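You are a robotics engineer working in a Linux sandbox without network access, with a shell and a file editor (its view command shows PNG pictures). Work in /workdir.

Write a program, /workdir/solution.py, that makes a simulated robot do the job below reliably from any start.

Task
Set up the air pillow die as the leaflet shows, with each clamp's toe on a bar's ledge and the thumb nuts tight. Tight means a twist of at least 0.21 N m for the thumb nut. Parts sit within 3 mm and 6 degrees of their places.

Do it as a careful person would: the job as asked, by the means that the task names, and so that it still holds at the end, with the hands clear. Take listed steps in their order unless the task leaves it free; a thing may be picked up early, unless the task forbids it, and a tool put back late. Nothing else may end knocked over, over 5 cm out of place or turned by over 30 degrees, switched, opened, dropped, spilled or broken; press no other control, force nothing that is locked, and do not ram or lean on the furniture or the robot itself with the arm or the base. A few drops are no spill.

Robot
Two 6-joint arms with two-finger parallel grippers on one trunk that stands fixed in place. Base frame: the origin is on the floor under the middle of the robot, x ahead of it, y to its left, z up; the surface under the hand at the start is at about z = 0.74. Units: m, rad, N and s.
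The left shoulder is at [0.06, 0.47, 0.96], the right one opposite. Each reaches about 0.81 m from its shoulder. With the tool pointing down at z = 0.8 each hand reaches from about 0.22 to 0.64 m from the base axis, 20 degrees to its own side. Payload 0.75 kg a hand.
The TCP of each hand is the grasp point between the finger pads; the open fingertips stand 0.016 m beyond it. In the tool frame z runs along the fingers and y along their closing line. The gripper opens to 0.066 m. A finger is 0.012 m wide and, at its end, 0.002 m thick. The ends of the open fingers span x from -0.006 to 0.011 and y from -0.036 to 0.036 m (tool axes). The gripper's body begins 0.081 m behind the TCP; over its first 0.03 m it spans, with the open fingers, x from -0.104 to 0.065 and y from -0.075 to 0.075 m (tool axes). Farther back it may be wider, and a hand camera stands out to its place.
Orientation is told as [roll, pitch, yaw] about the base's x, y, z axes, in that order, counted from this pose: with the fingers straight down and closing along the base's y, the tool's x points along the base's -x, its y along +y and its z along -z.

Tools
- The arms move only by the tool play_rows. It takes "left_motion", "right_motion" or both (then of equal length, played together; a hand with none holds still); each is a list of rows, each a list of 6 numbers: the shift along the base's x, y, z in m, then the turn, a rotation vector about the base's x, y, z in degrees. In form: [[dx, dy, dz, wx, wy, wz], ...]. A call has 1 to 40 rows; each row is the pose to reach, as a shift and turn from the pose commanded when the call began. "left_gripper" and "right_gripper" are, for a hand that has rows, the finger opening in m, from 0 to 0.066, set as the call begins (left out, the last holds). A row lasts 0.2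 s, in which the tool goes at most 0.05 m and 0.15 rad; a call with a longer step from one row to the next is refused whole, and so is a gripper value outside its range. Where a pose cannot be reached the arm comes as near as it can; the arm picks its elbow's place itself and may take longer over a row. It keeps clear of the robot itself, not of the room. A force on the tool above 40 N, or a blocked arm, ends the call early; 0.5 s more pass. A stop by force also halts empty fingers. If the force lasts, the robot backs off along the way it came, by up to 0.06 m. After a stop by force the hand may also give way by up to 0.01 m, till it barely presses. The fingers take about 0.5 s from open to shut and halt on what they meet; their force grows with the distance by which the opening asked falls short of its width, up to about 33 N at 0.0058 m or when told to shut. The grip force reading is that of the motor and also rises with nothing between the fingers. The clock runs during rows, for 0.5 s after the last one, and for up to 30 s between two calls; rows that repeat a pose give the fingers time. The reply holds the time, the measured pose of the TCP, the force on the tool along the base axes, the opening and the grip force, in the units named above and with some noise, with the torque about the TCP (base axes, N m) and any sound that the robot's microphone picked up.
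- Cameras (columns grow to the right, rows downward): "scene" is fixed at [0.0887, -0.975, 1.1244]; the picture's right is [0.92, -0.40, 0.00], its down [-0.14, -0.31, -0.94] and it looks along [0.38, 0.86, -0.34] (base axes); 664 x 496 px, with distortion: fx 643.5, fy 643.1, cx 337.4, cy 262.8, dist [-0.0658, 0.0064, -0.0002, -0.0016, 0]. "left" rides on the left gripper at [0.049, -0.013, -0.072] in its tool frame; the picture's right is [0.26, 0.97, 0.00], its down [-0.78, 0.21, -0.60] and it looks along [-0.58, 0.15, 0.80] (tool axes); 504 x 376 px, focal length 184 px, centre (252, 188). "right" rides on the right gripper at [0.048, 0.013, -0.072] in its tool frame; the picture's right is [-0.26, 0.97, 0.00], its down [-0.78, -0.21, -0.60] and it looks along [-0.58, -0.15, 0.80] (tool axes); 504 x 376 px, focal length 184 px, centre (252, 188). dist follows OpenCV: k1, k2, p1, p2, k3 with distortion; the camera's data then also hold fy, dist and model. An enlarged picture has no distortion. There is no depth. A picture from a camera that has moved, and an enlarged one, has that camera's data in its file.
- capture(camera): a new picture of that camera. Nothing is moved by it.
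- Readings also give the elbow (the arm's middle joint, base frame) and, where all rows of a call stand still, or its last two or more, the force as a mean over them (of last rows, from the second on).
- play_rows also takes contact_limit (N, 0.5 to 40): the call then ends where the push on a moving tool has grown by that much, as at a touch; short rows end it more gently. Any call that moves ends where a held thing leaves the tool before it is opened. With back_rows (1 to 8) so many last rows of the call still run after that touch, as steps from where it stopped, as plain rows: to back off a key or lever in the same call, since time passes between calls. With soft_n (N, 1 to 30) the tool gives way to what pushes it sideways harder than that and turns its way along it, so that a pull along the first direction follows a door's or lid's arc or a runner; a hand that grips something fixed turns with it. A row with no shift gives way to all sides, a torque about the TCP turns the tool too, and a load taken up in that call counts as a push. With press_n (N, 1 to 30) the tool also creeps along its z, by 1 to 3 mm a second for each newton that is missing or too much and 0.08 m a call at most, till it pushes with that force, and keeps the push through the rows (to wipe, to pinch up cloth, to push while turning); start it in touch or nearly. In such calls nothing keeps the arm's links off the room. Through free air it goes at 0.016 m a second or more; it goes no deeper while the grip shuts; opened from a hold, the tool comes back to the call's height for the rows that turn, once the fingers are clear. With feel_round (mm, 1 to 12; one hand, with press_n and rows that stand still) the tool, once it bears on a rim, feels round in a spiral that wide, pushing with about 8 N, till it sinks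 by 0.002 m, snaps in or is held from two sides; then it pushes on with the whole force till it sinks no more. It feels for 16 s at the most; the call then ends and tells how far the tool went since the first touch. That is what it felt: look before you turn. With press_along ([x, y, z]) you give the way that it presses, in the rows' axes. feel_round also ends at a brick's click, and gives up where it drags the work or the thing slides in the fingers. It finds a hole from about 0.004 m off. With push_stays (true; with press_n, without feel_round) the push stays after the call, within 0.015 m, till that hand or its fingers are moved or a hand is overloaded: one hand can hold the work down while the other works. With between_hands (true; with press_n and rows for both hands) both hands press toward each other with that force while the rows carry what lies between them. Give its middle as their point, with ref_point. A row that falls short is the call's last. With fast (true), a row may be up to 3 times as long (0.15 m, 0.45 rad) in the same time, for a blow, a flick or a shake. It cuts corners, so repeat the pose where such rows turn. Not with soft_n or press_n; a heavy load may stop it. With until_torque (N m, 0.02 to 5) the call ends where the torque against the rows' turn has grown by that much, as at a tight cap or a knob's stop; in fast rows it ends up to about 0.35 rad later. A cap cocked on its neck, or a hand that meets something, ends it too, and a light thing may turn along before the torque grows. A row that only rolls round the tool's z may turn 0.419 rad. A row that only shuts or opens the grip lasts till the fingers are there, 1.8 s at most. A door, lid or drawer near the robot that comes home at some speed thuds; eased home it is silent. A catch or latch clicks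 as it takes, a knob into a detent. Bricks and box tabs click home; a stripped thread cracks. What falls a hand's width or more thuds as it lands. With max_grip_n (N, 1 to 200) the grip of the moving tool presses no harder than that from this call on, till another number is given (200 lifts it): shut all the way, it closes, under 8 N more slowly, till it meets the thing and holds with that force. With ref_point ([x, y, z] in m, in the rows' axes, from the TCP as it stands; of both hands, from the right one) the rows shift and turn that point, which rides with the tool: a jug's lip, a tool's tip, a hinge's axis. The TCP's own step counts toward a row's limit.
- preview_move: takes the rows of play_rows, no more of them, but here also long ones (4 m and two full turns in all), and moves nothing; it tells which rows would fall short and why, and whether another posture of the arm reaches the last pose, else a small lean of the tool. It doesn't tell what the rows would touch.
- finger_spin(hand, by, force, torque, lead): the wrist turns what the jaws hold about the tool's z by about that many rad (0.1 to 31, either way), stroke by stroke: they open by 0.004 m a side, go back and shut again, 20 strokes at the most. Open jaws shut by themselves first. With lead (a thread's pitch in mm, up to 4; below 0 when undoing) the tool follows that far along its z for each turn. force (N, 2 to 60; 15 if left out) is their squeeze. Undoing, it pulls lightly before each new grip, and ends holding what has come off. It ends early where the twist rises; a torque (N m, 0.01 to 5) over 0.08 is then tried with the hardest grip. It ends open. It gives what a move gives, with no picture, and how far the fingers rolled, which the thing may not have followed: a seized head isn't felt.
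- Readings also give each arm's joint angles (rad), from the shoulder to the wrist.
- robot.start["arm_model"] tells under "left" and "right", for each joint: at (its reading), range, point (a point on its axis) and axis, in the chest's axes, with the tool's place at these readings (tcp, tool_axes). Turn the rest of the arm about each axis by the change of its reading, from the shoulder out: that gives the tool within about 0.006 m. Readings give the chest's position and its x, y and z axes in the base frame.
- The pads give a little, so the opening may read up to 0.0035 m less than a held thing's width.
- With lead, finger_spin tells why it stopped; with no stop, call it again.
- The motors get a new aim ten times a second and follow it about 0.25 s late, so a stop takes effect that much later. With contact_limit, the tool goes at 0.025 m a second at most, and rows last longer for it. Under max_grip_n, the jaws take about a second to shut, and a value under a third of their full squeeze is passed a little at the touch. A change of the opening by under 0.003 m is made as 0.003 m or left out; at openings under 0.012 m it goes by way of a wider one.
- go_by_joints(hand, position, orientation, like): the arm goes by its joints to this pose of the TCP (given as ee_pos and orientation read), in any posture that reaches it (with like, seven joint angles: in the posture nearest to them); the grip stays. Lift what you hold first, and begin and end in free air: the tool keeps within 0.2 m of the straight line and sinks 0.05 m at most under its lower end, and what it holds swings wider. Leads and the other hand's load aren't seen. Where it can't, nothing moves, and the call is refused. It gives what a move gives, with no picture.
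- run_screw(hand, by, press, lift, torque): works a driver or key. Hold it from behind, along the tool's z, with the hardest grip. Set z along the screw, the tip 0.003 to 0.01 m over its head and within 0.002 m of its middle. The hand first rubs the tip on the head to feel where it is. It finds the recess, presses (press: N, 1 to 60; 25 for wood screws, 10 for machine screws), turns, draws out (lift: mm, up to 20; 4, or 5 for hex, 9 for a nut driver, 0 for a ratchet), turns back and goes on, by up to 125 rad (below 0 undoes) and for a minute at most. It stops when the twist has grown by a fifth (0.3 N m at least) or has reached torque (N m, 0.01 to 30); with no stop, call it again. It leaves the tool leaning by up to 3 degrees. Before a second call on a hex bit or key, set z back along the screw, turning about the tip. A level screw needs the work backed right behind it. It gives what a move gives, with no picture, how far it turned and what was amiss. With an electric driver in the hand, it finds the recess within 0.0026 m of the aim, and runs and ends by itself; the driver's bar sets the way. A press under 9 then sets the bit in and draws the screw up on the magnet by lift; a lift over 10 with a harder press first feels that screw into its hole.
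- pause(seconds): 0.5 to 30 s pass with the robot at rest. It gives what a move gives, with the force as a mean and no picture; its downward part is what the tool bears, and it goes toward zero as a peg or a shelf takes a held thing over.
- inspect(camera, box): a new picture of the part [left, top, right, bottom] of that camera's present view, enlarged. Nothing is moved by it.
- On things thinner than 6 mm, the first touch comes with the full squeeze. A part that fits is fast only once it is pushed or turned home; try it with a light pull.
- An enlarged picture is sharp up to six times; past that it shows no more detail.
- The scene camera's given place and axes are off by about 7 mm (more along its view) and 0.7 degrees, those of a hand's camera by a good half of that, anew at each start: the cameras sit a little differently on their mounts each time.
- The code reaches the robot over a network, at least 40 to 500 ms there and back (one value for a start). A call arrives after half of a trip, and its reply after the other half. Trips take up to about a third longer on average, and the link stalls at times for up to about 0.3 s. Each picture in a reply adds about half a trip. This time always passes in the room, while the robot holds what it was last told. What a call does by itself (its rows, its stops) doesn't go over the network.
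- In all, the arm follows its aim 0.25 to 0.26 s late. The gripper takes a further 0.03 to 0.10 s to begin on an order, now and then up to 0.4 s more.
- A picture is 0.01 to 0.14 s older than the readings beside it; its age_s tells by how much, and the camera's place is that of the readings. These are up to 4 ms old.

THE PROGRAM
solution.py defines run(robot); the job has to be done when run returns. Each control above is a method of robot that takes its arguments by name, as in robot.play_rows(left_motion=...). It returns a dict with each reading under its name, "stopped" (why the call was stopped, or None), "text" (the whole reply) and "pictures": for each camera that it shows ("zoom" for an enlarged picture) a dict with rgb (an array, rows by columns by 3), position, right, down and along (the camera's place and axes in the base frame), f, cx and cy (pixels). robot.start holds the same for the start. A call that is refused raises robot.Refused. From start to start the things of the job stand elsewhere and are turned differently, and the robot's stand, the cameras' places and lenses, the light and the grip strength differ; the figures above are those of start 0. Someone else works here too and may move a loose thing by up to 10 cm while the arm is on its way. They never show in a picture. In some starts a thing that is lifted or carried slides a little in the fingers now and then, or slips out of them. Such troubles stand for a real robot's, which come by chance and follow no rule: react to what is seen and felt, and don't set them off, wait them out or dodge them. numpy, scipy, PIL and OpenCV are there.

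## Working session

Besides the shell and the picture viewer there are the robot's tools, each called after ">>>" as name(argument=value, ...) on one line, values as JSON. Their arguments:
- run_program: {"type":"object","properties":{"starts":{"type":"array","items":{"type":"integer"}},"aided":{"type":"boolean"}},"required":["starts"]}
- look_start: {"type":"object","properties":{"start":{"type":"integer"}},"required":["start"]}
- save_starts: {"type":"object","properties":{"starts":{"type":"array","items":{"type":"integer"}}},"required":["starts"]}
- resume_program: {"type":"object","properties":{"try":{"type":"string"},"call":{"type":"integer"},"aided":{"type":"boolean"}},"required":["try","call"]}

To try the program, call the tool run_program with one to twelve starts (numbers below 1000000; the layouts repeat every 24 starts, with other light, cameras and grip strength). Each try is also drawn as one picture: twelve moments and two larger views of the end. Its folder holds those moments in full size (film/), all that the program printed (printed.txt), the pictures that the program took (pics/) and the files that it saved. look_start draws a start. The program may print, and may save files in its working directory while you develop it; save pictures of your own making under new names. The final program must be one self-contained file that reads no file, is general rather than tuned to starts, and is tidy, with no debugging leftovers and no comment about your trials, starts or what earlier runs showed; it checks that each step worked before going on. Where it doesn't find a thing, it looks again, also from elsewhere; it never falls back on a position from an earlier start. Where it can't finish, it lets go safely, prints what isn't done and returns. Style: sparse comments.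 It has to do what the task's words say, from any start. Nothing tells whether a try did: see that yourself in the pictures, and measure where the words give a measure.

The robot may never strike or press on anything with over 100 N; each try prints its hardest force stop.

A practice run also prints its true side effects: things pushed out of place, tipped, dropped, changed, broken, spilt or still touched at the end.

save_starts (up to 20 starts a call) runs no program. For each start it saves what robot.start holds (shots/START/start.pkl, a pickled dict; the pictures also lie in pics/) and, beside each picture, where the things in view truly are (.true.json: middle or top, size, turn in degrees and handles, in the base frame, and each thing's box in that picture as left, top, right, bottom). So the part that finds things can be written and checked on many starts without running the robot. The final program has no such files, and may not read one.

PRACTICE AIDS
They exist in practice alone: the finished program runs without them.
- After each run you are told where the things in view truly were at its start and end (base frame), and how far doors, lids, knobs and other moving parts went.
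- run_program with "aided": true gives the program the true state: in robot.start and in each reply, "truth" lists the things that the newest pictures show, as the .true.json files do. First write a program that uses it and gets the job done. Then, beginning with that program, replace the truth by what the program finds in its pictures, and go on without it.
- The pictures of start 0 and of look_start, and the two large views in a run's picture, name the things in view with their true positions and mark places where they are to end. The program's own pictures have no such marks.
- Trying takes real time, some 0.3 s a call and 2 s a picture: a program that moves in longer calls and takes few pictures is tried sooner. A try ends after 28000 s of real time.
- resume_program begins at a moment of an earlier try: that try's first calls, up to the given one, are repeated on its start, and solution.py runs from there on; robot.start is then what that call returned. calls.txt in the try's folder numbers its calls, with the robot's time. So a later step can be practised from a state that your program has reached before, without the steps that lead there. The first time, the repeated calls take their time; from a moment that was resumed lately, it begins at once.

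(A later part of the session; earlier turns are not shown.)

```bash
cd /workdir && cat src/move.py src/plan.py
```

```text
class Workplace:
    """The two arms and the bench: moving through free air, and looking."""

    def __init__(self, robot):
        scene = Picture(robot.start["pictures"]["scene"])
        plate = find_plate(scene)
        x, y, _ = (scene.told @ plate.t)[:3, 3]
        self.robot, self.bench = robot, Bench(shift(-x, -y, TABLE - 0.74))
        self.arms = [Arm(robot, hand, self.bench.base) for hand in ("left", "right")]
        self.active = None
        cam, seeds = inv(plate.t), []
        for y, yaw in itertools.product((-0.15, 0, 0.15), np.linspace(-0.2, 0.2, 5)):
            for score, t in slide_search(scene, MESH["leaflet"], plate.t @ shift(0.24, y, TABLE) @ rz(yaw), 60, count=1):
                seeds.append((score, shift(*on_level(scene, cam, scene.project(t[:3, 3]), TABLE)) @ rz(yaw)))
        seeds.sort(key=lambda s: -s[0])
        self.bench.leaflet = find_leaflet(scene, cam, [t for _, t in seeds[:8]], 0.05).t
        self.cells = np.array([(x, y, TABLE) for x in np.arange(-0.19, 0.3, 0.04) for y in np.arange(-0.66, 0.67, 0.04)])
        self.unseen = np.ones(len(self.cells), bool)
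        dbg("scene", plate.score, self.bench.base[:3, 3] * -1000, self.bench.leaflet[:3, 3] * 1000)  #DBG

    def home(self, arm):
        return arm.chain.ik(shift(0.33, 0.42 * arm.side, 1.0) @ DOWN)

    def cloud(self, arm, opening=None):
        pts = np.vstack([finger_points(arm.opening if opening is None else opening), body_points(arm.side)])
        if arm.held:
            load = part_points(arm.held)
            pts = np.vstack([pts, np.c_[apply(inv(arm.grasp), load[:, :3]), load[:, 3]]])
        return pts

    def hover(self, arm, t, least=0.0):
        """The pose above t at which the hand and its load clear all that stands near."""
        cloud = self.cloud(arm)
        return shift(z=max(self.bench.ceiling(t[:3, 3]) - (apply(t, cloud[:, :3])[:, 2] - cloud[:, 3]).min(), least)) @ t

    def rise(self, arm, least=0.0):
        goal = self.hover(arm, arm.pose, least)
        if goal[2, 3] > arm.pose[2, 3] + 0.005:
            first = shift(z=min(0.012, goal[2, 3] - arm.pose[2, 3])) @ arm.pose
            arm.follow(arm.line(first, 0.005) + arm.line(goal, 0.015, first))
        if arm.lost:
            arm.sync(arm.ik(shift(z=0.01) @ goal, True))

    def use(self, arm):
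        if self.active not in (None, arm):
            other, self.active = self.active, None
            self.travel(other, self.home(other))
        self.active = arm

    def travel(self, arm, goal, **options):
        """Move to the given joint readings by the lowest way that is clear."""
        self.rise(arm)
        boxes, cloud, ends = self.bench.boxes(), self.cloud(arm), np.array([arm.q, goal])
        poses = arm.fk(ends)
        enough = min(0.01, clearance(boxes, poses, cloud).min() - 0.003)
        inward = (arm.shoulder - poses[:, :3, 3]) * [1, 1, 0]
        inward *= np.clip(norm(inward) - 0.33, 0, 0.3)[:, None] / norm(inward)[:, None]
        best = None
        for lift, pull in ((0, 0), (0.03, 0), (0.03, 0.2), (0.07, 0.2), (0.07, 0.5), (0.14, 0.5), (0.14, 1)):
            via = arm.ik(shift(*(inward * pull + [0, 0, lift]).T) @ poses, True)
            stops = [arm.q, *(ends + (via - arm.ik(poses, True) + PI) % (2 * PI) - PI if lift else []), goal]
            fine = np.vstack([np.linspace(a, b, int(np.abs(b - a).sum() / 0.05) + 2) for a, b in zip(stops, stops[1:])])
            room = min(clearance(boxes, arm.fk(fine), cloud).min(), arm.slack(fine).min() + 0.06)
            if best is None or room > best[0]:
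                best = room, stops
            if room > enough:
                break
        room, stops = best
        if room < enough: dbg("travel room", room * 1000, enough * 1000)  #DBG
        arm.follow([q for a, b in zip(stops, stops[1:]) for q in arm.arc(a, b)], **options)

    def viewpoints(self, arm, point, distance, yaws=np.arange(12) * PI / 6):
        """Reachable joint readings that show a point clear of the fingers, and how slanted each view is."""
        away = math.atan2(*(point - arm.shoulder)[1::-1])
        slant, yaw = np.array(list(itertools.product(np.radians(np.arange(0, 61, 12)), yaws))).T
        tools = shift(*point) @ rz(away) @ ry(-slant) @ rz(yaw + PI / 2) @ rx(PI) @ shift(z=-distance) @ rx(-0.42) @ arm.tool
        q, cloud = arm.ik(tools), self.cloud(arm)
        good = apply(tools, cloud[:, :3])[..., 2].min(1) > self.bench.ceiling(point)
        good &= (arm.slack(q) > 0.02) & (np.abs(q[:, 3]) < 1.4)
        good[good] = clearance(self.bench.boxes(), tools[good], cloud, 0.03) > 0.025
        return q[good], slant[good]

    def look(self, arm):
        """Take a picture, and learn from it what there is to learn."""
        view = View(self.bench, arm)
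        view.plate = sight_plate(view)
        if len(arm.sights) > 2:
            self.unseen &= ~self.covers(view.pic, view.cam, scan(view))
        return view

    def covers(self, pic, cam, clear):
        out = np.ones(len(self.cells), bool)
        for corner in ((-0.03, -0.03, 0), (-0.03, 0.03, 0), (0.03, -0.03, 0), (0.03, 0.03, 0), (0, 0, 0.03)):
            pts = apply(inv(cam), self.cells + corner)
            uv = pic.project(pts)
            out &= (pts[:, 2] > 0.02) & pic.shows(uv)
        uv = pic.project(apply(inv(cam), self.cells))
        return out if clear is None else out & (sample(clear.astype(np.uint8), uv.clip(-9, 999)) > 0)

    def calibrate(self, arm):
        self.use(arm)
        arm.jaws(0.066)
        for q in self.viewpoints(arm, np.array([-0.1, 0.3 * arm.side, 0]), 0.25)[0][:6]:
            if sight_fingers(arm):
                break
            self.travel(arm, q)
        plan = [(0, 0, 0.32, 0), (-0.02, 0.03, 0.27, 1.2), (-0.02, 0.03, 0.27, -1.2), (-0.05, 0.06, 0.22, 2.2),
                (-0.05, 0.06, 0.22, -2.2), (0.06, -0.05, 0.24, 0)]
        for k, (x, y, distance, yaw) in enumerate(plan * 3):
            if k >= len(plan) and len(arm.sights) >= 5:
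                break
            q, slant = self.viewpoints(arm, np.array([x, y * arm.side, 0]), distance, yaw + np.array([0, -0.4, 0.4]))
            if len(q):
                self.travel(arm, q[0])
                view = self.look(arm)
                dbg("cal", arm.hand, view.plate, slant[0], arm.q)  #DBG
                if not view.plate and len(arm.sights) == 1:
                    arm.forget()
                if view.plate and len(arm.sights) > 2:
                    fit = find_leaflet(view.pic, view.cam, [self.bench.leaflet], 0.01, view.others())
                    dbg("leaflet", fit.score, fit.count, apart(fit.t, self.bench.leaflet) * 1000)  #DBG
                    if fit.score > 0.65 and fit.count > 40:
                        self.bench.leaflet = fit.t
        dbg("params", arm.params * 1000)  #DBG
        return len(arm.sights) >= 4

    def inspect(self, point, distance=0.27, variant=0):
        """Look at a place from where most of the unseen table shows too."""
        reach = {arm: norm((point - arm.shoulder)[:2]) for arm in self.arms}
        free = [a for a in self.arms if not a.held]
        arm = min(free, key=lambda a: reach[a] - 0.08 * (a is self.active))
        q, slant = self.viewpoints(arm, point, distance, (np.arange(12) + variant / 3) * PI / 6)
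        if len(q) == 0 or reach[arm] > 0.85:
            return None
        gain = [(self.unseen & self.covers(arm.frame, cam, None) & (norm(self.cells - cam[:3, 3]) < 1.6 * cam[2, 3])).sum()
                for cam in arm.camera(q)]
        self.use(arm)
        self.travel(arm, q[np.argmax(0.5 * np.log(np.add(gain, 3)) - 2 * slant - 0.1 * np.abs(q - arm.q).max(1))], opening=0.066)
        return self.look(arm)

    def search(self, near=None, variant=0):
        """Look over the table, first at what was glimpsed, till every part is known."""
        bench, tried = self.bench, []
        under = apply(inv(bench.leaflet), self.cells)
        shown = (under[:, 0] < -0.01) | (np.abs(under[:, 1]) > 0.22)
        if near is not None:
            bench.leads, self.unseen[:] = [near], True
        while bench.missing() and (near is None or bench.mislaid):
            origin = self.active.pose[:3, 3] if near is None else near
            known = [b for part in bench.parts for b in part.boxes()]
            bench.leads = [p for p in bench.leads if all(norm(p - t) > 0.035 for t in tried)
                           and (p is near or clearance(known, shift(*p), POINT) > 0.006)]
            spots = [*bench.leads, *self.cells[self.unseen & shown]]
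            if not spots:
                break
            point = spots[np.argmin(norm(spots - origin) + 2 * (near is None) * norm(spots) * (not bench.leads)
                                    + (np.arange(len(spots)) >= len(bench.leads)) * (9 if near is None else 0.1))]
            tried.append(point)
            self.unseen &= norm(self.cells - point) > 0.001
            self.inspect(point, (0.27, 0.2, 0.16)[variant % 3], variant)
            dbg("search", self.active.hand, point * 1000, len(bench.leads), self.unseen.sum(), bench.missing())  #DBG

    def begin(self):
        for arm in self.arms:
            arm.sync(self.home(arm))
        return all([self.calibrate(arm) for arm in self.arms])


LOWEST = {"ring": 0.009, "spot": 0.009, "corner": 0.012, "long": 0.01, "short": 0.01, "clamp": 0.002, "nut": 0.0035}
# How far above its seat a part first meets what guides it.
ENTRY = {"ring": 0.007, "spot": 0.009, "corner": 0.006, "long": 0.032, "short": 0.032, "clamp": 0.016, "nut": 0.0057}
PAD = shift(0.0033, 0, 0.0132)
CIRCLE = np.arange(180) * PI / 90
TILTS = np.radians([0, 10, 18, 25, 31, 36, 40, 43, 46, 48, 49, 50, 51, -10, -18, -25, -31, -36, -40, -43])


class Grasp:
    """A pose of the tool in a part's frame."""

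    def __init__(self, tool, width, cost):
        self.tool, self.width, self.cost = tool, width, cost


def pinch(kind, along, height):
    """A frame in a part whose y is the usual closing line."""
    if kind in BARS:
        return shift(0, along, height) @ rz(PI / 2)
    if kind == "corner":
        return shift(-0.03) @ rz(along / 0.03) @ shift(0.03, 0, height) @ rz(PI / 2)
    return shift(along, 0, height)


def upright_grasp(kind, tilt, along=0.0, flip=0.0, lift=0.0):
    height = LOWEST[kind] + lift + 0.0025 * math.cos(tilt) + 0.0049 * abs(math.sin(tilt))
    offset = (along + 0.009 * (kind == "clamp")) / {"nut": 0.004, "corner": 0.016}.get(kind, 0.025)
    return Grasp(pinch(kind, along, height) @ rz(flip) @ ry(-tilt) @ DOWN @ inv(PAD), WIDTH[kind],
                 2 * tilt ** 2 - 0.3 * min(tilt, 0) + offset ** 2 + 150 * lift)


def grasps(kind):
    along = {"long": (0, 10, -10, 20, -20, 30, -30, 36, -36), "short": (0, 10, -10, 18, -18), "corner": (0, 7, -7, 14, -14),
             "clamp": (-9, -13, -6, -3, 1), "nut": (0, -2)}.get(kind, (0,))
    return [upright_grasp(kind, tilt, a / 1000, flip)
            for tilt in TILTS for a in along for flip in (0, PI)[:1 + (kind not in ROUND)]]


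GRASPS = {kind: grasps(kind) for kind in COUNT}
TURNING = [upright_grasp("nut", tilt, along / 1000, 0, lift / 1000)
           for tilt in TILTS for along in (0, -1.5, -3) for lift in (0, 1.5, 3, 4.5)]


def tools_of(chosen):
    return np.array([g.tool for g in chosen])[:, None]


def rate(arm, boxes, tools, opening, load=0.0, least=0.0005):
    """The cost of having the tool at each pose: infinite out of reach or in collision."""
    q = arm.ik(tools)
    slack = arm.slack(q)
    cost = np.full(slack.shape, np.inf)
    good = (slack > 0) & (arm.slack(arm.ik(shift(z=0.05) @ tools, True)) > -0.02)
    if good.any():
        cloud = np.vstack([finger_points(opening), body_points(arm.side)])
        room = clearance(boxes[2:], tools[good], cloud, 0.005)
        room = np.minimum(room, clearance(boxes[:2], tools[good], cloud + [0, 0, 0, -0.003], 0.005))
        cost[good] = np.where(room > least, 2 * (1 - room / 0.005) ** 2, np.inf) + 0.6 * np.exp(-slack[good] / 0.08)
        bend, strain = q[good][:, 2] - arm.chain.bend, arm.chain.torques(q[good], load)[:, 1] - HEAVY
        cost[good] += 0.25 / (bend ** 2 + 0.04) + 3 * np.maximum(strain + 0.2, 0) ** 2
    return cost + 0.03 * q[..., 5] ** 2 + 0.1 * q[..., 3] ** 2


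def pick_costs(bench, arm, part):
    """For each grasp its cost, the part's pose once gripped, and the opening to come with.

    A part whose sides cannot be met squarely is turned by the closing fingers.
    """
    kind, boxes, tools = part.kind, bench.boxes(part), tools_of(GRASPS[part.kind])
    pads, own = shift(*(tools @ PAD)[..., :3, 3].transpose(2, 0, 1)), [g.cost for g in GRASPS[kind]]
    best, sources, openings = np.full(len(tools), np.inf), np.tile(np.eye(4), (len(tools), 1, 1)), np.zeros(len(tools))
    for twist in np.radians([0] if kind in ROUND else [0, 12, 22, 32, 42, 52, 60]):
        extra = 1.2 * (twist > 0) + 3 * twist ** 2
        if best.min() < extra:
            break
        poses = part.pose @ (rz(CIRCLE[None, ::3]).repeat(len(tools), 0) if kind in ROUND
                             else pads @ rz(np.unique([twist, -twist])) @ inv(pads))
        opening = min(WIDTH[kind] / math.cos(twist) + 0.012 + 0.028 * math.tan(twist), 0.066)
        cost = rate(arm, boxes, poses @ tools, opening, MASS[kind])
        good = np.isfinite(cost)
        cloud = np.vstack([finger_points(opening) + [0, 0, 0, 0.001], body_points(arm.side)])
        clear = clearance(part.boxes(), (poses @ tools)[good], cloud) > 0
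        if twist:
            clear &= clearance(boxes[1:], poses[good], part_points(part)) > 0.004
        cost[good] += np.where(clear, extra, np.inf)
        k = np.flatnonzero(cost.min(1) + own < best)
        best[k], sources[k], openings[k] = (cost.min(1) + own)[k], poses[k, cost.argmin(1)[k]], opening
    return best + part.failures, sources, openings


def releases(kind):
    """Poses about its seat in which a part may be let go, to drop home from there, and what each costs."""
    if kind in BARS:
        lean = np.radians([0, 3, -3, 6, -6, 9, -9, 12, -12, -15, -18])
        poses = shift(0.003, 0, 0.003 * (lean != 0) + 0.009 * np.abs(np.sin(lean))) @ ry(lean) @ shift(-0.003, 0, -0.003 * (lean != 0))
        return poses, 0.5 * (lean != 0) + 40 * lean ** 2
    if kind == "clamp":
        height, lean, yaw = np.array([(0, 0, 0), (2.5, 0, 0), (7, 0, 0), (12, 0, 0)] + [
            (h, s * a, s * y) for s in (1, -1) for h, a, y in
            ((7, 6, 0), (12, 6, 0), (7, 0, 12), (7, 0, 18), (12, 0, 12), (12, 0, 16), (12, 0, 20), (12, 0, 25))]).T
        lean, yaw = np.radians([lean, yaw])
        return shift(z=height / 1000) @ rz(yaw) @ rx(lean), 0.12 * height + 4 * np.abs(lean) + 2 * (yaw != 0) + np.abs(yaw)
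    return rz(CIRCLE[::3] if kind in ROUND else np.zeros(1)), 0.0


def sweeps(arm, boxes, seat, tools, least=0.0005):
    """For each grasp of a nut on its stud: the cost of its best clockwise stroke, where that begins, and its length."""
    poses = seat @ rz(CIRCLE) @ tools
    cost = rate(arm, boxes, poses, WIDTH["nut"] + 0.008, least=least)
    roll = arm.ik(poses)[..., 5]
    cost[np.abs(roll - np.roll(roll, 1, 1)) > 1] = np.inf
    worst, best, out = cost, np.full(len(cost), np.inf), np.zeros((2, len(cost)))
    for k in range(1, len(CIRCLE)):
        worst = np.maximum(worst, np.roll(cost, k, 1))
        total = worst.min(1) + 2 / CIRCLE[k]
        better = (total < best) & (k > 4)
        best[better], out[0, better], out[1, better] = total[better], CIRCLE[worst.argmin(1)][better], CIRCLE[k]
    return best, *out


def seat_costs(arm, boxes, kind, seat, tools, least=0.0005):
    """For each grasp its cost at a seat, and the pose in which the part is let go."""
    if kind == "nut":
        seat = seat @ shift(z=ENTRY[kind] - 0.0005)
        cost, begin, _ = sweeps(arm, boxes, seat, tools, least)
        return cost / 2, seat @ rz(begin)
    poses, extra = releases(kind)
    cost = rate(arm, boxes, seat @ poses @ tools, WIDTH[kind] + 0.005, MASS[kind], least) + extra
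    return cost.min(1), seat @ poses[cost.argmin(1)]


def pushes(seat, side):
    """Poses of the shut fingers against one side of a clamp's toe, once the clamp is straight, and their costs."""
    yaw, tilt, roll = np.radians(list(itertools.product(range(0, 360, 8), (0, 20, 32, 38, 41, 44), (0, -15, 15, -30, 30, 180)))).T
    turned = rz(yaw) @ ry(-tilt) @ DOWN @ rz(roll)
    pts = apply(turned, finger_points(0)[:, :3])
    poses, costs = [], []
    for low, x in itertools.product((0.003, 0.005), (-0.02, -0.015, -0.011)):
        z = low - pts[..., 2].min(1)
        tip = pts[np.arange(len(z)), np.where(pts[..., 2] + z[:, None] < 0.0095, side * pts[..., 1], 1).argmin(1)]
        poses.append(seat @ shift(x - tip[:, 0], side * 0.0119 - tip[:, 1], z) @ turned)
        costs.append(tilt ** 2 + 100 * (x + low))
    return np.vstack(poses), np.concatenate(costs)


def pinches(kind):
    """Every closing line that holds a part: its frame, the width there and what it costs."""
    if kind in ROUND:
        heights, tall = ((0.007, 0.0095), 0.014) if kind == "nut" else ((0.011,), 0.026)
        return [(shift(z=z), WIDTH[kind], 0) for z in heights] + [(shift(z=tall / 2) @ rx(PI / 2), tall, 1)] * (kind != "ring")
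    if kind == "clamp":
        return ([(shift(x, 0, z), 0.024, 0) for x in (-0.015, -0.008, 0.002) for z in (0.003, 0.007)]
                + [(shift(x, 0, 0.005) @ rx(PI / 2), 0.01, 0.3) for x in (-0.014, 0.008)]
                + [(shift(-0.01, 0, 0.003) @ rz(PI / 2), 0.048, 1)])
    places = {"long": (0, 0.015, -0.015, 0.03, -0.03), "short": (0, 0.012, -0.012), "corner": (0, 0.01, -0.01)}[kind]
    across = {"long": [], "short": [(shift(z=0.014), 0.0584, 0.5)], "corner": [(shift(-0.0045, 0, 0.015), 0.051, 0.3)]}[kind]
    return across + [(pinch(kind, a, 0.016) @ rx(turn), width, extra + (a / 0.025) ** 2)
                     for a in places for turn, width, extra in ((0, 0.012, 0), (PI / 2, 0.032, 0.5))]


def landings(kind, tools, openings):
    """For each grasp and each of the RESTS: the cost of letting go there, upright or leaning, and the part's pose."""
    rests, leans = RESTS[kind], np.radians(np.arange(-36, 37, 6))[:, None, None]
    line = (rests @ tools[:, None])[..., :3, 1]
    line = rz(np.arctan2(line[..., 1], line[..., 0]))
    poses = grounded(kind, line @ rx(leans) @ inv(line) @ rests)
    height = apply(poses, MESH[kind].centre)[..., 2]
    steady = np.array([(k == 0) | (height[6 + 2 * k] > height[6 + 2 * k - np.sign(k)]) for k in range(-3, 4)])
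    poses, leans = poses[3:10], leans[3:10]
    up, body = (poses @ tools[:, None])[..., 2, :], body_points(1)
    tips = (up[..., :3] @ finger_points(0)[:, :3].T).min(-1) + up[..., 3] - np.abs(up[..., 1]) * openings[:, None] / 2
    room = np.minimum(tips, (up[..., :3] @ body[:, :3].T - body[:, 3]).min(-1) + up[..., 3])
    cost = 1.2 * np.arccos(np.clip(-up[..., 2], -1, 1)) ** 2 + 20 * leans ** 2 + np.maximum(1 - room / 0.003, 0) ** 2
    cost = np.where(steady & (room > 0.0003) & (np.abs(up[..., 1]) < 0.35), cost, np.inf)
    return cost.min(0), np.take_along_axis(poses, cost.argmin(0)[None, ..., None, None], 0)[0]


def to_go(kind):
    return 6 * np.array([0] + [steps for _, steps in LYING[kind]])


@functools.cache
def holds(kind):
    """Grasps from all sides for a fallen part, and for each the cost of standing the part up from there."""
    angles = np.radians([a + b for a in range(0, 360, 90) for b in (0, 18, 36, 42, 48, 54, 72)])
    found = [Grasp(frame @ rz(flip) @ ry(a) @ DOWN @ shift(z=depth) @ inv(PAD), width, cost + 150 * (0.0045 - depth))
             for frame, width, cost in pinches(kind) for flip in (0, PI) for a in angles for depth in (-0.001, 0.0015, 0.0045)]
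    boxes = Part(kind, np.eye(4)).boxes()
    found = [g for g in found if clearance(boxes, g.tool, finger_points(g.width + 0.004) * [1, 1, 1, 0]) > -0.0005]
    costs = landings(kind, tools_of(found)[:, 0], np.array([g.width + 0.008 for g in found]))[0]
    return found, costs


def rescue(bench, arms, part):
    """The best way to take hold of a part however it lies. Fingers that close level may roll it square."""
    (options, costs), boxes = holds(part.kind), bench.boxes(part)
    spins = CIRCLE[::5] if part.kind in ROUND else [0]
    turn, level, which = (a.ravel() for a in np.meshgrid(spins, (0, 1), range(len(options))))
    sources, tools = part.pose @ rz(turn), tools_of(options)[which, 0]
    pads = sources @ tools @ PAD
    slope = np.arcsin(pads[:, 2, 1].clip(-1, 1))
    pivots = shift(*pads[:, :3, 3].T) @ rz(np.arctan2(-pads[:, 0, 1], pads[:, 1, 1]))
    sources = pivots @ rx(-slope * level) @ inv(pivots) @ sources
    poses, widths = sources @ tools, np.array([g.width for g in options])[which]
    base = ((costs + to_go(part.kind)).min(1) + [g.cost for g in options])[which] + 0.1 * level
    base += 1.2 * np.arccos(-poses[:, 2, 2].clip(-1, 1)) ** 2 + (3 + 6 * level) * slope ** 2
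    order = [k for k in np.argsort(base) if abs(slope[k]) < 0.7 and poses[k, 2, 2] < 0.1]
    descent, best = shift(z=np.array([[0], [6], [12], [20], [30], [45], [60]]) / 1000), Move(50, None, part, None, False)
    for batch in np.array_split(order, len(order) // 200 + 1):
        for width, room in itertools.product(np.unique(widths[batch]), (0.02, 0.012, 0.007)):
            ks, opening = batch[(widths[batch] == width) & (base[batch] < best.cost)], min(width + room, 0.066)
            if len(ks):
                cloud = np.vstack([finger_points(opening), body_points(1)])
                gap = np.minimum(clearance(part.boxes(), descent @ poses[ks], cloud, 0.004).min(0),
                                 clearance(boxes[:2], poses[ks], cloud, 0.003) + 0.001)
                extra = np.where(gap > 0.0012, 2 * (1 - gap / 0.004) ** 2, np.inf) + 0.01 / room
                for arm in arms:
                    cost = base[ks] + extra + rate(arm, boxes, poses[ks], opening, MASS[part.kind])
                    if cost.min() < best.cost:
                        k = ks[cost.argmin()]
                        best = Move(cost.min(), arm, part, None, False, options[which[k]], sources[k], opening)
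    return best if best.arm else None


def best_few(cost, count=6):
    return [k for k in np.argsort(cost)[:count] if np.isfinite(cost[k])]


class Move:
    """One carry; `seated` tells whether it ends at the seat or on the table. A fallen part's has no target yet."""

    def __init__(self, cost, arm, part, target, seated, grasp=None, source=None, opening=None):
        self.cost, self.arm, self.part, self.target, self.seated = cost, arm, part, target, seated
        self.grasp, self.source, self.opening = grasp, source, opening


class Plan:
    """The ways of bringing a part to a seat: at once, or by setting it down to take it afresh."""

    def __init__(self, bench, arms, part, seat):
        self.bench, self.arms, self.part, self.seat = bench, arms, part, seat
        self.boxes, self.options = bench.boxes(part), GRASPS[part.kind]

    def ends(self):
        return {arm: seat_costs(arm, self.boxes, self.part.kind, self.seat, tools_of(self.options)) for arm in self.arms}

    def sites(self, rest, count):
        """Free poses on the table for a way of resting, by place and heading, and the cost of their tightness."""
        cloud = part_points(self.part)
        cells = np.array([(x, y, TABLE) for x in np.arange(-0.172, 0.13, 0.043) for y in np.arange(-0.4, 0.41, 0.016)])
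        cells = cells[clearance(self.boxes[1:], shift(*cells.T), POINT + [0, 0, 0.008, 0], 0.04) > 0.03]
        cells = cells[np.argsort(norm(cells - [-0.17, 0, 0]))[:count]]
        poses = shift(*cells.T)[:, None] @ rz(CIRCLE[::10]) @ rest
        room = clearance(self.boxes[1:], poses, cloud, 0.025)
        good = (room > 0.008) & self.bench.on_table(apply(poses, cloud[:, :3]), 0.012).all(-1)
        return poses, np.where(good, 1.2 + 20 * (0.025 - room), np.inf)

    def stops(self):
        """Free upright poses on the table, each with the cost of going on from there."""
        kind = self.part.kind
        poses, tight = self.sites(RESTS[kind][0], 44)
        good, onward = np.isfinite(tight), np.full(tight.shape, 50.0)
        for arm in self.arms:
            cost = self.ends[arm][0] + [g.cost for g in self.options]
            takes = [rate(arm, self.boxes, poses[good] @ self.options[k].tool, WIDTH[kind] + 0.016, MASS[kind])
                     for k in [0] + best_few(cost)]
            for take, k in zip(takes[1:], best_few(cost)):
                onward[good] = np.minimum(onward[good], cost[k] + np.minimum(take, take.min(initial=50) + 2.5 + takes[0]))
        if kind in ROUND:
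            onward = onward.min(1, keepdims=True)
        return poses[good], (onward + tight)[good]

    def halts(self, rest):
        """The same for another of the RESTS."""
        kind = self.part.kind
        (poses, tight), (options, costs) = self.sites(RESTS[kind][rest], 30), holds(kind)
        good, cost = np.isfinite(tight), costs[:, rest] + (costs + to_go(kind)).min(1) + [g.cost for g in options]
        onward = [cost[k] + rate(arm, self.boxes, poses[good] @ options[k].tool, options[k].width + 0.012)
                  for arm in self.arms for k in best_few(cost)]
        return poses[good], np.minimum(np.min(onward, 0) - cost.min(), 8) + tight[good]

    def relay(self, arm, tool):
        poses, onward = self.stops
        cost = rate(arm, self.boxes, poses @ tool, WIDTH[self.part.kind] + 0.012, MASS[self.part.kind]) + onward
        return [Move(cost[k], arm, self.part, poses[k], False) for k in best_few(cost, 1)]

    def lay(self, arm):
        """Set down a part that is held anyhow, as near to upright as can be."""
        kind, opening = self.part.kind, min(arm.opening + 0.01, 0.066)
        (costs,), (turns,) = landings(kind, arm.grasp[None], np.array([opening]))
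        for rest in best_few(costs + to_go(kind)):
            poses, onward = self.halts(rest) if rest else self.stops
            poses = poses @ inv(RESTS[kind][rest]) @ turns[rest]
            cost = rate(arm, self.boxes, poses @ arm.grasp, opening, MASS[kind]) + onward
            for k in best_few(cost, 1):
                return Move(cost[k], arm, self.part, poses[k], False)

    def least(self):
        """No way round by the table costs less than this."""
        return 1.2 + min((cost + [g.cost for g in self.options]).min() for cost, _ in self.ends.values())

    def from_table(self, bound=np.inf):
        picks, moves = {arm: pick_costs(self.bench, arm, self.part) for arm in self.arms}, []
        for arm, (cost, sources, openings) in picks.items():
            total, targets = cost + self.ends[arm][0], self.ends[arm][1]
            moves += [Move(total[k], arm, self.part, targets[k], True, self.options[k], sources[k], openings[k])
                      for k in best_few(total, 1)]
        for arm, (cost, sources, openings) in picks.items():
            for k in best_few(cost):
                if cost[k] + self.least() + 0.2 < min([bound] + [m.cost for m in moves]):
                    moves += [Move(m.cost + cost[k], arm, self.part, m.target, False, self.options[k], sources[k], openings[k])
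                              for m in self.relay(arm, self.options[k].tool)]
        return min((m for m in moves if m.cost < min(bound, 50)), key=lambda m: m.cost, default=None)

    def from_hand(self, arm, may_seat=True):
        if not self.part.flat:
            return self.lay(arm)
        cost, targets = seat_costs(arm, self.boxes, self.part.kind, self.seat, arm.grasp[None, None], -0.001)
        moves = [Move(cost[0], arm, self.part, targets[0], True)] if may_seat and np.isfinite(cost[0]) else []
        if not moves or cost[0] > self.least():
            moves += self.relay(arm, arm.grasp)
        return min(moves, key=lambda m: m.cost) if moves else self.lay(arm)


def choose(bench, arms, parts, seat):
    """The cheapest first move over all the parts that could fill a seat."""
    best, shared = None, None
    for part in sorted(parts, key=lambda p: norm(p.centre - seat[:3, 3])):
        plan = Plan(bench, arms, part, seat)
        if shared and bench.level(part.centre) == TABLE:
            plan.ends = shared
        best = plan.from_table(best.cost if best else np.inf) or best
        shared = plan.ends if bench.level(part.centre) == TABLE else shared
    return best
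```

```bash
cd /workdir && cat src/job.py src/dev.py
```

```text
LEAD = 0.00125 / (2 * PI)
TIGHT = 0.21
NAMES = {"ring": "valve ring", "spot": "spot electrodes", "corner": "corner electrodes", "long": "long bars",
         "short": "short bars", "clamp": "toe clamps", "nut": "thumb nuts"}
# Where to try a part next when it does not go in: beside its place, or for a bar between corners along it.
AROUND = [(0, 0)] * 2 + [(r * math.cos(a), r * math.sin(a)) for r in (0.0013, 0.0024) for a in np.arange(6) * 7 * PI / 6]
ALONG = [(0, y / 1000) for y in (0, 0, 0.7, -0.7, 1.4, -1.4, 2.2, -2.2)]


def sits(kind, where, seat):
    off = apart(where, seat)
    return (norm(off[:2]) < 0.0025 and abs(off[2]) < 0.002 and norm(off[3:5]) < 0.07
            and (kind in ROUND or abs(off[5]) < 0.09))


class Job(Workplace):
    """Picking, seating and tightening, with a check after each."""

    def locate(self, arm, part):
        """Measure a loose part from near by; one that is not there is given up as lost."""
        if part in self.bench.parts:
            view = closeup(self.bench, arm, part.mesh, part.pose)
            fit = view.fit(part, part.pose, freedom(part, 0.4))
            colour = view.coloured(part, fit.t)
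            dbg("  seen", fit.score, fit.count, colour, apart(fit.t, part.pose) * 1000)  #DBG
            keep("fit", kind=part.kind, t=inv(view.cam) @ fit.t)  #DBG
            if fit.score > 0.4 and colour > (0.6 if fit.score < 0.65 else 0.3):
                part.pose = fit.t
                return True
            self.bench.lose(part)
        return False

    def pick(self, move):
        arm, part, tool = move.arm, move.part, move.grasp.tool
        planned, twist = part.pose, inv(part.pose) @ move.source
        self.use(arm)
        self.travel(arm, arm.ik(self.hover(arm, move.source @ tool, 0.04), True), opening=0.066)
        self.look(arm)
        if not self.locate(arm, part) or strides(planned, part.pose, 0.004, 0.08) > 1:
            return
        part.failures += 1
        miss = arm.settle(shift(z=0.008) @ part.pose @ twist @ tool, 0.0015, 0.003, 0.01, 3, opening=move.opening)
        if miss[2] < 0.005 and self.locate(arm, part):
            miss = arm.settle(part.pose @ twist @ tool, 0.001, 0.001, 0.003, 8)
            if miss[2] < 0.003:
                arm.jaws(0)
                dbg("  closed", arm.opening * 1000, move.grasp.width * 1000)  #DBG
                if -0.0025 < arm.opening - move.grasp.width < 0.0015:
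                    off = apart(inv(part.pose @ twist) @ arm.pose, tool, PAD[:3, 3])
                    arm.held, arm.grasp = part, nudge(tool, off * [1, 0, 1, 0, 1, 0], PAD[:3, 3])
                    arm.load = MASS[part.kind]
                    part.failures, part.flat = part.failures - 1, move.target is not None
                    self.bench.parts.remove(part)
                else:
                    arm.jaws(min(max(move.opening, arm.opening + 0.008), 0.066))
        self.rise(arm)

    def regard(self, arm):
        """Measure how the part lies in the fingers; tells whether that is clear."""
        part, tool = arm.held, arm.pose
        where, pad = tool @ inv(arm.grasp), (tool @ PAD)[:3, 3]
        view = closeup(self.bench, arm, part.mesh, where)
        ahead = np.cross(tool[:3, 1], [0, 0, 1])
        axes = np.array([ahead / norm(ahead), tool[:3, 1], np.cross(ahead, tool[:3, 1]) / norm(ahead)]).T
        lever = np.cross(axes.T, apply(where, part.mesh.centre) - pad).T
        jac = np.block([[axes, lever], [np.zeros((3, 3)), axes]])
        firm, loose = (jac @ np.diag(np.square(s)) @ jac.T for s in ([0.002, 0.0006, 0.0004, 0.015, 0.04, 0.04],
                                                                     [0.008, 0.0006, 0.006, 0.02, 0.3, 0.15]))
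        best, other = view.fit(part, where, firm, 0.003), view.fit(part, where, loose, 0.006)
        if max(best.score, other.score) < 0.62:
            frame = pose(axes, pad)
            starts = [frame @ shift(x, 0, z) @ ry(a) @ inv(frame) @ where
                      for x in (0, -0.006, 0.006) for z in (0, -0.005) for a in (0, -0.25, 0.25)]
            other = max([other] + [view.fit(part, t, loose) for t in starts], key=lambda f: f.score)
        dbg("  inhand", best.score, other.score, best.count, apart(best.t, where) * 1000, apart(other.t, where) * 1000, arm.opening * 1000)  #DBG
        if other.score > best.score + 0.06:
            best = other
        keep("fit", kind=part.kind, t=inv(view.cam) @ best.t)  #DBG
        if best.score > 0.42:
            arm.grasp = inv(best.t) @ tool
        return best.score > 0.42

    def let_go(self, arm, room):
        part, arm.held, arm.load = arm.held, None, 0.0
        part.pose = arm.pose @ inv(arm.grasp)
        self.bench.parts.append(part)
        arm.jaws(min(arm.opening + room, 0.066))
        self.rise(arm, 0.03)
        return part

    def set_down(self, arm, target):
        part = arm.held
        arm.settle(shift(z=0.006) @ target @ arm.grasp, 0.002, 0.003, tries=2)
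        arm.follow(arm.line(shift(z=-0.0015) @ target @ arm.grasp, 0.003), False)
        self.let_go(arm, 0.012).pose = target
        if not part.flat or target[2, 2] < 0.999:
            self.bench.lose(part)

    def deliver(self, arm, seat, may_seat=True):
        """Bring the held part to its seat, or to a place from which it can be taken better."""
        part = arm.held
        self.rise(arm)
        may_seat &= self.regard(arm)
        grasp, move = arm.grasp, Plan(self.bench, self.arms, part, seat).from_hand(arm, may_seat)
        if move is None:
            move = Move(0, arm, part, part.pose, False)
        dbg(" PUT", move.seated, move.cost, apart(move.target, seat) * 1000 if move.seated else (move.target[:3, 3] * 1000, move.target[2, :3]))  #DBG
        self.travel(arm, arm.ik(self.hover(arm, move.target @ arm.grasp), True))
        self.look(arm)
        self.regard(arm)
        if strides(grasp, arm.grasp, 0.003, 0.08) > 1:
            return
        if not move.seated:
            if clearance(self.bench.boxes()[2:], move.target, part_points(part)) > 0.002 or move.target is part.pose:
                self.set_down(arm, move.target)
        elif self.insert(arm, move.target, seat):
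            self.let_go(arm, 0.0085 if part.kind == "nut" else 0.0065)
            part.seat = seat
            self.check(part)
        else:
            part.failures += 1
            self.blame(part, seat)
            self.deliver(arm, seat, False)

    def check(self, part):
        """Leave a part counted as seated only if it is seen to sit."""
        sitting, part.doubted = self.confirm(part, part.seat), False
        if not sitting:
            part.seat, part.flat, part.failures = None, False, part.failures + 1
        if sitting is None:
            self.bench.lose(part)

    def gap(self, kind, seat):
        """The corners at the ends of a bar's seat, and by how much each stands back from the bar's end."""
        out = []
        for corner in (p for p in self.bench.parts if p.kind == "corner" and p.seat is not None and kind in BARS):
            ends = apply(inv(seat) @ corner.pose @ shift(-0.03) @ rz([PI / 4, -PI / 4]), [[0.025, 0, 0], [0.035, 0, 0]])
            out += [(end[0, 1], corner, np.abs(end[:, 1]).min() - MESH[kind].verts[:, 1].max())
                    for end in ends if np.abs(end[:, 0]).max() < 0.012]
        return [item[1:] for item in sorted(out, key=lambda item: item[0])]

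    def blame(self, part, seat):
        """After a part has not gone in, look again at its neighbours; give a bar more room if it needs it."""
        gap = self.gap(part.kind, seat)
        self.bench.doubt(seat[:3, 3], 0.065)
        if gap and (sum(room for _, room in gap) < 0.0004 or part.failures % 3 == 0):
            min(gap, key=lambda item: item[1])[0].seat = None

    def insert(self, arm, target, seat):
        """Lower the held part past each edge that can stop it."""
        kind, gap = arm.held.kind, self.gap(arm.held.kind, seat)
        if len(gap) == 2:
            dbg("  gap", gap[0][1] * 1000, gap[1][1] * 1000)  #DBG
            target = target @ shift(y=(gap[1][1] - gap[0][1]) / 2)
        gates = [(ENTRY[kind] - target[2, 3] + seat[2, 3], ALONG if kind in BARS else AROUND)]
        for gate, offsets in gates + [(ENTRY["corner"], AROUND[:8])] * (kind in BARS):
            depth, height, grasp = max(gate - 0.011, -0.002), gate, arm.grasp
            for k, offset in enumerate(offsets):
                aim = target @ shift(*offset)
                if k:
                    arm.follow(arm.line(shift(z=max(gate, height) + 0.004) @ aim @ arm.grasp, 0.004))
                    if k % 4 == 1 or kind in BARS:
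                        self.look(arm)
                        self.regard(arm)
                    if strides(grasp, arm.grasp, 0.004, 0.1) > 1 or k > 2 and height > gate + 0.004:
                        return False
                goal = aim @ arm.grasp
                arm.settle(shift(z=max(gate, height) + 0.004) @ goal, 0.0006, 0.0025, tries=8)
                for press in (0, 0.003):
                    arm.follow(arm.line(shift(z=depth - press) @ goal, 0.003), False)
                    height = arm.miss(goal)[2]
                    dbg("  down", k, gate * 1000, arm.miss(goal) * 1000)  #DBG
                    if height < max(min(depth + 0.004, gate - 0.004), 0.001) or height > gate + 0.004:
                        break
                if height < max(gate - 0.0035, 0.002):
                    target = aim
                    break
            else:
                return False
            if gate > 0.02 and self.regard(arm) and strides(grasp, arm.grasp, 0.004, 0.1) > 1:
                return False
        if kind in BARS and abs(apart(target, seat)[4]) > 0.07:
            self.tuck(arm, target, seat)
        elif kind == "nut":
            self.start_thread(arm, seat, target)
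        elif kind == "corner":
            for _ in range(5):
                along = apart(arm.pose @ inv(arm.grasp), seat)[1]
                dbg("  along", along * 1000)  #DBG
                if abs(along) < 0.0004:
                    break
                arm.follow(arm.line(shift(z=0.001) @ seat @ arm.grasp, 0.003), False)
        elif depth > 0:
            arm.follow(arm.line(shift(z=-0.001) @ goal, 0.003), False)
        return True

    def tuck(self, arm, target, seat):
        """Draw a leaning bar's foot toward its low side, so that the high side comes off the groove's rim."""
        low = seat[:3, 0] * np.sign(apart(target, seat)[4])
        for pull in (0.002, 0.003, 0.004):
            goal = shift(*low * pull) @ target @ arm.grasp
            arm.follow(arm.line(shift(z=0.001) @ goal, 0.002) + arm.line(shift(z=-0.002) @ goal, 0.002, goal), False)
            dbg("  tuck", arm.miss(target @ arm.grasp) * 1000)  #DBG
            if arm.miss(goal)[2] < 0.0012:
                break

    def find_near(self, arm, part, seat):
        """The pose of a part that was let go at its seat, or None."""
        kind, yaw = part.kind, 0.001 if part.kind in ROUND else 0.06
        arm.jaws(0.066)
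        self.look(arm)
        view = closeup(self.bench, arm, part.mesh, seat)
        home = seat @ shift(z=ENTRY[kind] * (kind == "nut"))
        best = view.fit(part, home, [0.0015, 0.0015, 0.002 if kind == "nut" else 0.0005, 0.015, 0.015, yaw], 0.003)
        starts = [home, part.pose, home @ shift(z=0.005)]
        if kind == "clamp":
            starts += [seat @ rz(a) for a in (-0.1, 0.1)]
            starts += [seat @ shift(z=0.003) @ rz(a) @ ry(-0.08) for a in np.radians([-30, -20, -10, 10, 20, 30])]
        other = max((view.fit(part, t, [0.002, 0.002, 0.003, 0.1, 0.1, 2 * yaw], 0.003) for t in starts), key=lambda f: f.score)
        dbg("  placed", best.score, other.score, best.count, apart(best.t, seat) * 1000, apart(other.t, seat) * 1000, view.coloured(part, best.t))  #DBG
        if other.score > best.score + (0.13 if kind in BRASS else 0.05):
            best = other
        keep("fit", kind=part.kind, t=inv(view.cam) @ best.t)  #DBG
        if best.score > 0.42:
            return best.t

    def confirm(self, part, seat):
        """Look whether a part sits, and push a clamp straight; tells None if the part is not there."""
        for attempt in range(7):
            where = self.find_near(self.active, part, seat)
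            if where is None and self.inspect(seat[:3, 3], 0.16, attempt):
                where = self.find_near(self.active, part, seat)
            if where is None:
                return None
            part.pose, off = where, apart(where, seat)
            if part.kind == "nut":
                return norm(off[:2]) < 0.002 and norm(off[3:5]) < 0.07
            if part.kind == "corner" and abs(off[1]) > 0.001 + 0.0004 * part.failures:
                return False
            if sits(part.kind, where, seat) and (part.kind != "clamp" or abs(off[5]) < 0.05 + 0.007 * attempt):
                return True
            if part.kind != "clamp" or norm(off[:2]) > 0.003 or attempt == 6 or not self.straighten(part, seat, 0.0007 * attempt):
                return sits(part.kind, where, seat)

    def straighten(self, clamp, seat, extra):
        """Push a clamp's toe round, so that its heel drops between the fences."""
        side = -np.sign(apart(clamp.pose, seat)[5])
        (poses, own), boxes, out = pushes(seat, side), self.bench.boxes(clamp), seat[:3, 1] * side
        back = shift(*out * 0.014)
        cost = np.array([own + np.maximum(*(rate(arm, boxes, t, 0, least=-0.001) for t in (poses, back @ poses))) for arm in self.arms])
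        if np.isfinite(cost.min()):
            arm, goal = self.arms[cost.min(1).argmin()], poses[cost.min(0).argmin()]
            dbg("  straighten", arm.hand, cost.min(), apart(goal, seat @ DOWN) * 1000)  #DBG
            self.use(arm)
            self.travel(arm, arm.ik(self.hover(arm, back @ goal), True), opening=0.0)
            arm.settle(back @ goal, 0.001, 0.001)
            arm.follow(arm.line(shift(*-out * extra) @ goal, 0.002), False)
            dbg("  pushed", arm.miss(goal) * 1000)  #DBG
            arm.follow(arm.line(shift(z=0.002) @ back @ goal, 0.005))
            self.rise(arm, 0.03)
        return np.isfinite(cost.min())

    def orbit(self, arm, seat, tool, height, begin, end, lead=LEAD):
        """Lead the hand round a stud, rising or sinking with the thread."""
        angles = np.linspace(begin, end, int(abs(end - begin) / 0.13) + 2)[1:]
        heights = np.maximum(height + lead * (angles - begin), 0)
        arm.follow(list(arm.ik(seat @ shift(z=heights) @ rz(angles) @ tool)), lead == 0)
        return heights[-1]

    def start_thread(self, arm, seat, target):
        height, begin = ENTRY["nut"] - 0.0015, heading(inv(seat) @ target)
        poses = seat @ shift(z=ENTRY["nut"] - 0.0005) @ rz(begin - CIRCLE) @ arm.grasp
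        free = np.isfinite(rate(arm, self.bench.boxes(), poses, WIDTH["nut"] + 0.008, least=-0.001))
        free[1:] &= np.abs(np.diff(arm.ik(poses)[:, 5])) < 1
        self.orbit(arm, seat, arm.grasp, height, begin, begin - CIRCLE[max(np.append(free, False).argmin() - 3, 0)])

    def nut_height(self, arm, nut, guess):
        view = closeup(self.bench, arm, nut.mesh, nut.seat @ shift(z=guess))
        fit = max((view.fit(nut, nut.seat @ shift(z=z), [0.0004, 0.0004, 0.002, 0.01, 0.01, 0.001], 0.002)
                   for z in (guess, 0, 0.003, 0.006)), key=lambda f: f.score)
        keep("fit", kind="nut", t=inv(view.cam) @ fit.t)  #DBG
        dbg("  height", fit.score, fit.count, guess * 1000, apart(fit.t, nut.seat) * 1000)  #DBG
        height = max(apart(fit.t, nut.seat)[2], 0) if fit.score > 0.4 else guess
        nut.pose = nut.seat @ shift(z=height)
        return height

    def tighten(self, nut):
        """Run a nut down, see that its clamp is still straight, and turn on till the twist is felt."""
        seat, boxes = nut.seat, self.bench.boxes(nut)
        _, arm, tool, begin, span = min(
            ((cost + g.cost * (1 + nut.low), arm, g.tool, begin, span) for arm in self.arms
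             for g, cost, begin, span in zip(TURNING, *sweeps(arm, boxes, seat, tools_of(TURNING), -0.001))), key=lambda way: way[0])
        dbg(" TURN", arm.hand, _, math.degrees(math.acos(-tool[2, 2])), tool[2, 3] * 1000, math.degrees(begin), math.degrees(span), arm.ik(seat @ rz(begin) @ tool)[2], arm.reply["time_s"])  #DBG
        if span == 0:
            return
        height, wide, end = apart(nut.pose, seat)[2], WIDTH["nut"] + 0.008, begin - span
        enough, floor = 0.25 / tool[2, 2] ** 2, -1 if nut.low else 0.0012
        self.use(arm)
        self.travel(arm, arm.ik(self.hover(arm, seat @ shift(z=height) @ rz(begin) @ tool), True), opening=0.066)
        self.look(arm)
        height, turned, seen = self.nut_height(arm, nut, height), 0.0, 0.0
        while turned < 30 and nut.felt < enough and height > floor:
            if turned:
                self.orbit(arm, seat, tool, height + 0.003, end, begin, 0)
            arm.settle(seat @ shift(z=height + 0.0003) @ rz(begin) @ tool, 0.001, 0.0012, opening=wide)
            if turned > seen + (2.5 if height > 0.001 else 1):
                seen, height = turned, self.nut_height(arm, nut, height)
            arm.jaws(0)
            dbg("  grip", arm.opening * 1000, arm.twist(), turned, arm.miss(seat @ shift(z=height) @ rz(begin) @ tool) * 1000)  #DBG
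            if abs(arm.opening - WIDTH["nut"]) > 0.003:
                break
            angle = begin
            while angle > end + 0.01 and nut.felt < enough and height > floor:
                step = min(max((height - (0.0005 if nut.low else 0.0009)) / LEAD, 0.1), angle - end)
                try:
                    height, angle, turned = self.orbit(arm, seat, tool, height, angle, angle - step), angle - step, turned + step
                except Upset:
                    # Fingers slide off a nut that will turn no further.
                    nut.felt += 0.15 * (height < 0.0005 and arm.opening < 0.007)
                    raise
                nut.felt += max(arm.twist() - TIGHT, 0) * (height < 0.0007)
                dbg("   step", step, height * 1000, arm.twist(), arm.opening * 1000, arm.miss(seat @ shift(z=height) @ rz(angle) @ tool) * 1000)  #DBG
                if abs(arm.opening - WIDTH["nut"]) > 0.0015:
                    break
            arm.jaws(wide)
        arm.jaws(wide)
        self.rise(arm, 0.03)
        height = self.nut_height(arm, nut, height)
        nut.tight, nut.felt = nut.felt >= enough and height < 0.0008, 0.0
        if not nut.low and height < 0.002:
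            clamp = min((p for p in self.bench.parts if p.kind == "clamp"), key=lambda p: norm(p.centre - nut.centre))
            self.confirm(clamp, clamp.seat)
            nut.low = True

    def recover(self):
        arm = self.active
        if arm.dropped():
            arm.held.pose = shift(*arm.pose[:2, 3])
            self.bench.lose(arm.held)
            self.bench.doubt(arm.pose[:3, 3], 0.06)
            arm.held, arm.load = None, 0.0
        if not arm.held:
            arm.jaws(min(arm.opening + 0.012, 0.066))
        self.rise(arm, 0.01)

    def find(self, kind):
        """Search from ever nearer till what was mislaid, or is missing of this kind, is found."""
        bench = self.bench
        bench.mislaid |= {kind} & set(bench.missing())
        for variant in range(3):
            self.search(np.zeros(3) if bench.last_seen is None else bench.last_seen, variant)
        bench.last_seen = None

    def next_move(self, kind, seat):
        """What has fallen or lies on the plate is taken first."""
        bench = self.bench
        loose = [p for p in bench.parts if p.kind == kind and p.seat is None]
        astray = [p for p in loose if p.fallen or not p.flat or bench.level(p.centre) > TABLE]
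        for part in sorted(astray, key=lambda p: (p.failures // 4, norm(p.pose[:3, 3] - seat[:3, 3]))):
            move = (not part.fallen and choose(bench, self.arms, [part], seat)) or rescue(bench, self.arms, part)
            if move:
                return move
        return choose(bench, self.arms, [p for p in loose if p not in astray], seat)

    def advance(self, kind, seat):
        """Do the next thing that an open seat needs; tells whether there is one."""
        bench, holder = self.bench, next((a for a in self.arms if a.held), None)
        doubted = [p for p in bench.parts if p.doubted and p.seat is not None]
        if holder:
            self.deliver(holder, seat, holder.held.kind == kind)
        elif bench.mislaid and bench.last_seen is not None:
            self.find(kind)
        elif doubted:
            self.inspect(doubted[0].centre, 0.18)
            self.check(doubted[0])
        elif bench.seated(seat):
            self.tighten(bench.seated(seat))
        else:
            move = self.next_move(kind, seat)
            dbg("MOVE", kind, move and (move.arm.hand, move.seated, round(move.cost, 1), round(math.degrees(math.acos(-(move.source @ move.grasp.tool)[2, 2]))), move.grasp.width, round(math.degrees(wrap(heading(move.source) - heading(move.part.pose))))), move and move.part.centre * 1000, seat[:3, 3] * 1000, self.active.reply["time_s"])  #DBG
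            if move is None:
                self.find(kind)
                return self.next_move(kind, seat) is not None
            self.pick(move)
        return True

    def open_seats(self):
        return [(kind, seat) for kind in COUNT for seat in SEATS[kind]
                if not self.bench.seated(seat) or kind == "nut" and not self.bench.seated(seat).tight]

    def work(self):
        tries, upset = {}, False
        self.search()
        while self.open_seats():
            kind, seat = self.open_seats()[0]
            tries[id(seat)] = tries.get(id(seat), 0) + 1
            try:
                if upset:
                    self.recover()
                upset = False
                if tries[id(seat)] > 50 or not self.advance(kind, seat):
                    return
            except Upset as why:
                dbg("UPSET", why)  #DBG
                upset = True

    def finish(self):
        for arm in self.arms:
            if arm.held:
                self.deliver(arm, SEATS[arm.held.kind][0], False)
        self.use(None)


def run(robot):
    job = Job(robot)
    if job.begin():
        job.work()
    job.finish()
    undone = dict.fromkeys(NAMES[kind] for kind, _ in job.open_seats())
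    print("Not done: " + ", ".join(undone) + "." if undone else "The die is set up and its nuts are tight.")
    dbg("END", job.arms[0].reply["time_s"], job.arms[1].reply["time_s"])  #DBG


import pickle as _pk, time as _time, traceback as _tb
LOG = []
CAP = 3600


class Logged:
    def __init__(self, robot):
        self._r, self.Refused = robot, robot.Refused
        self.start = robot.start
        LOG.append(('start', {}, self._slim(robot.start, True)))

    def _slim(self, r, keep=False):
        r = dict(r)
        if r.get('pictures') and not keep:
            r['pictures'] = {k: {**p, 'rgb': cv2.imencode('.png', p['rgb'], [16, 1])[1]} for k, p in r['pictures'].items()}
        return r

    def __getattr__(self, name):
        def call(**k):
            try:
                r = getattr(self._r, name)(**k)
            except self.Refused as e:
                LOG.append((name, k, str(e)))
                raise
            LOG.append((name, k, self._slim(r)))
            if r.get('time_s', 0) > CAP: raise TimeoutError
            return r
        return call


NOTES = []


TEXT = []


def dbg(*a):
    TEXT.append(' '.join(['[%d]' % (len(LOG) - 1)] + [str(np.round(x, 2)) if isinstance(x, (np.ndarray, float)) else str(x) for x in a]))


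def keep(tag, **k):
    NOTES.append(dict(tag=tag, call=len(LOG) - 1, **{n: dict(vars(v)) if isinstance(v, Fit) else v for n, v in k.items()}))


_run = run


def run(robot):
    np.set_printoptions(precision=2, suppress=True, linewidth=200)
    t0 = _time.time()
    try:
        _run(Logged(robot))
    except Exception:
        print(_tb.format_exc()[-900:]); dbg(_tb.format_exc())
    finally:
        print('calls', len(LOG), 'real', round(_time.time() - t0), 'cpu', round(_time.process_time()))
        if type(robot).__name__ != 'Replay':
            open('dbg.txt', 'w').write('\n'.join(TEXT) + '\n')
            _pk.dump(LOG, open('log.pkl', 'wb'))
            _pk.dump(NOTES, open('notes.pkl', 'wb'))
```

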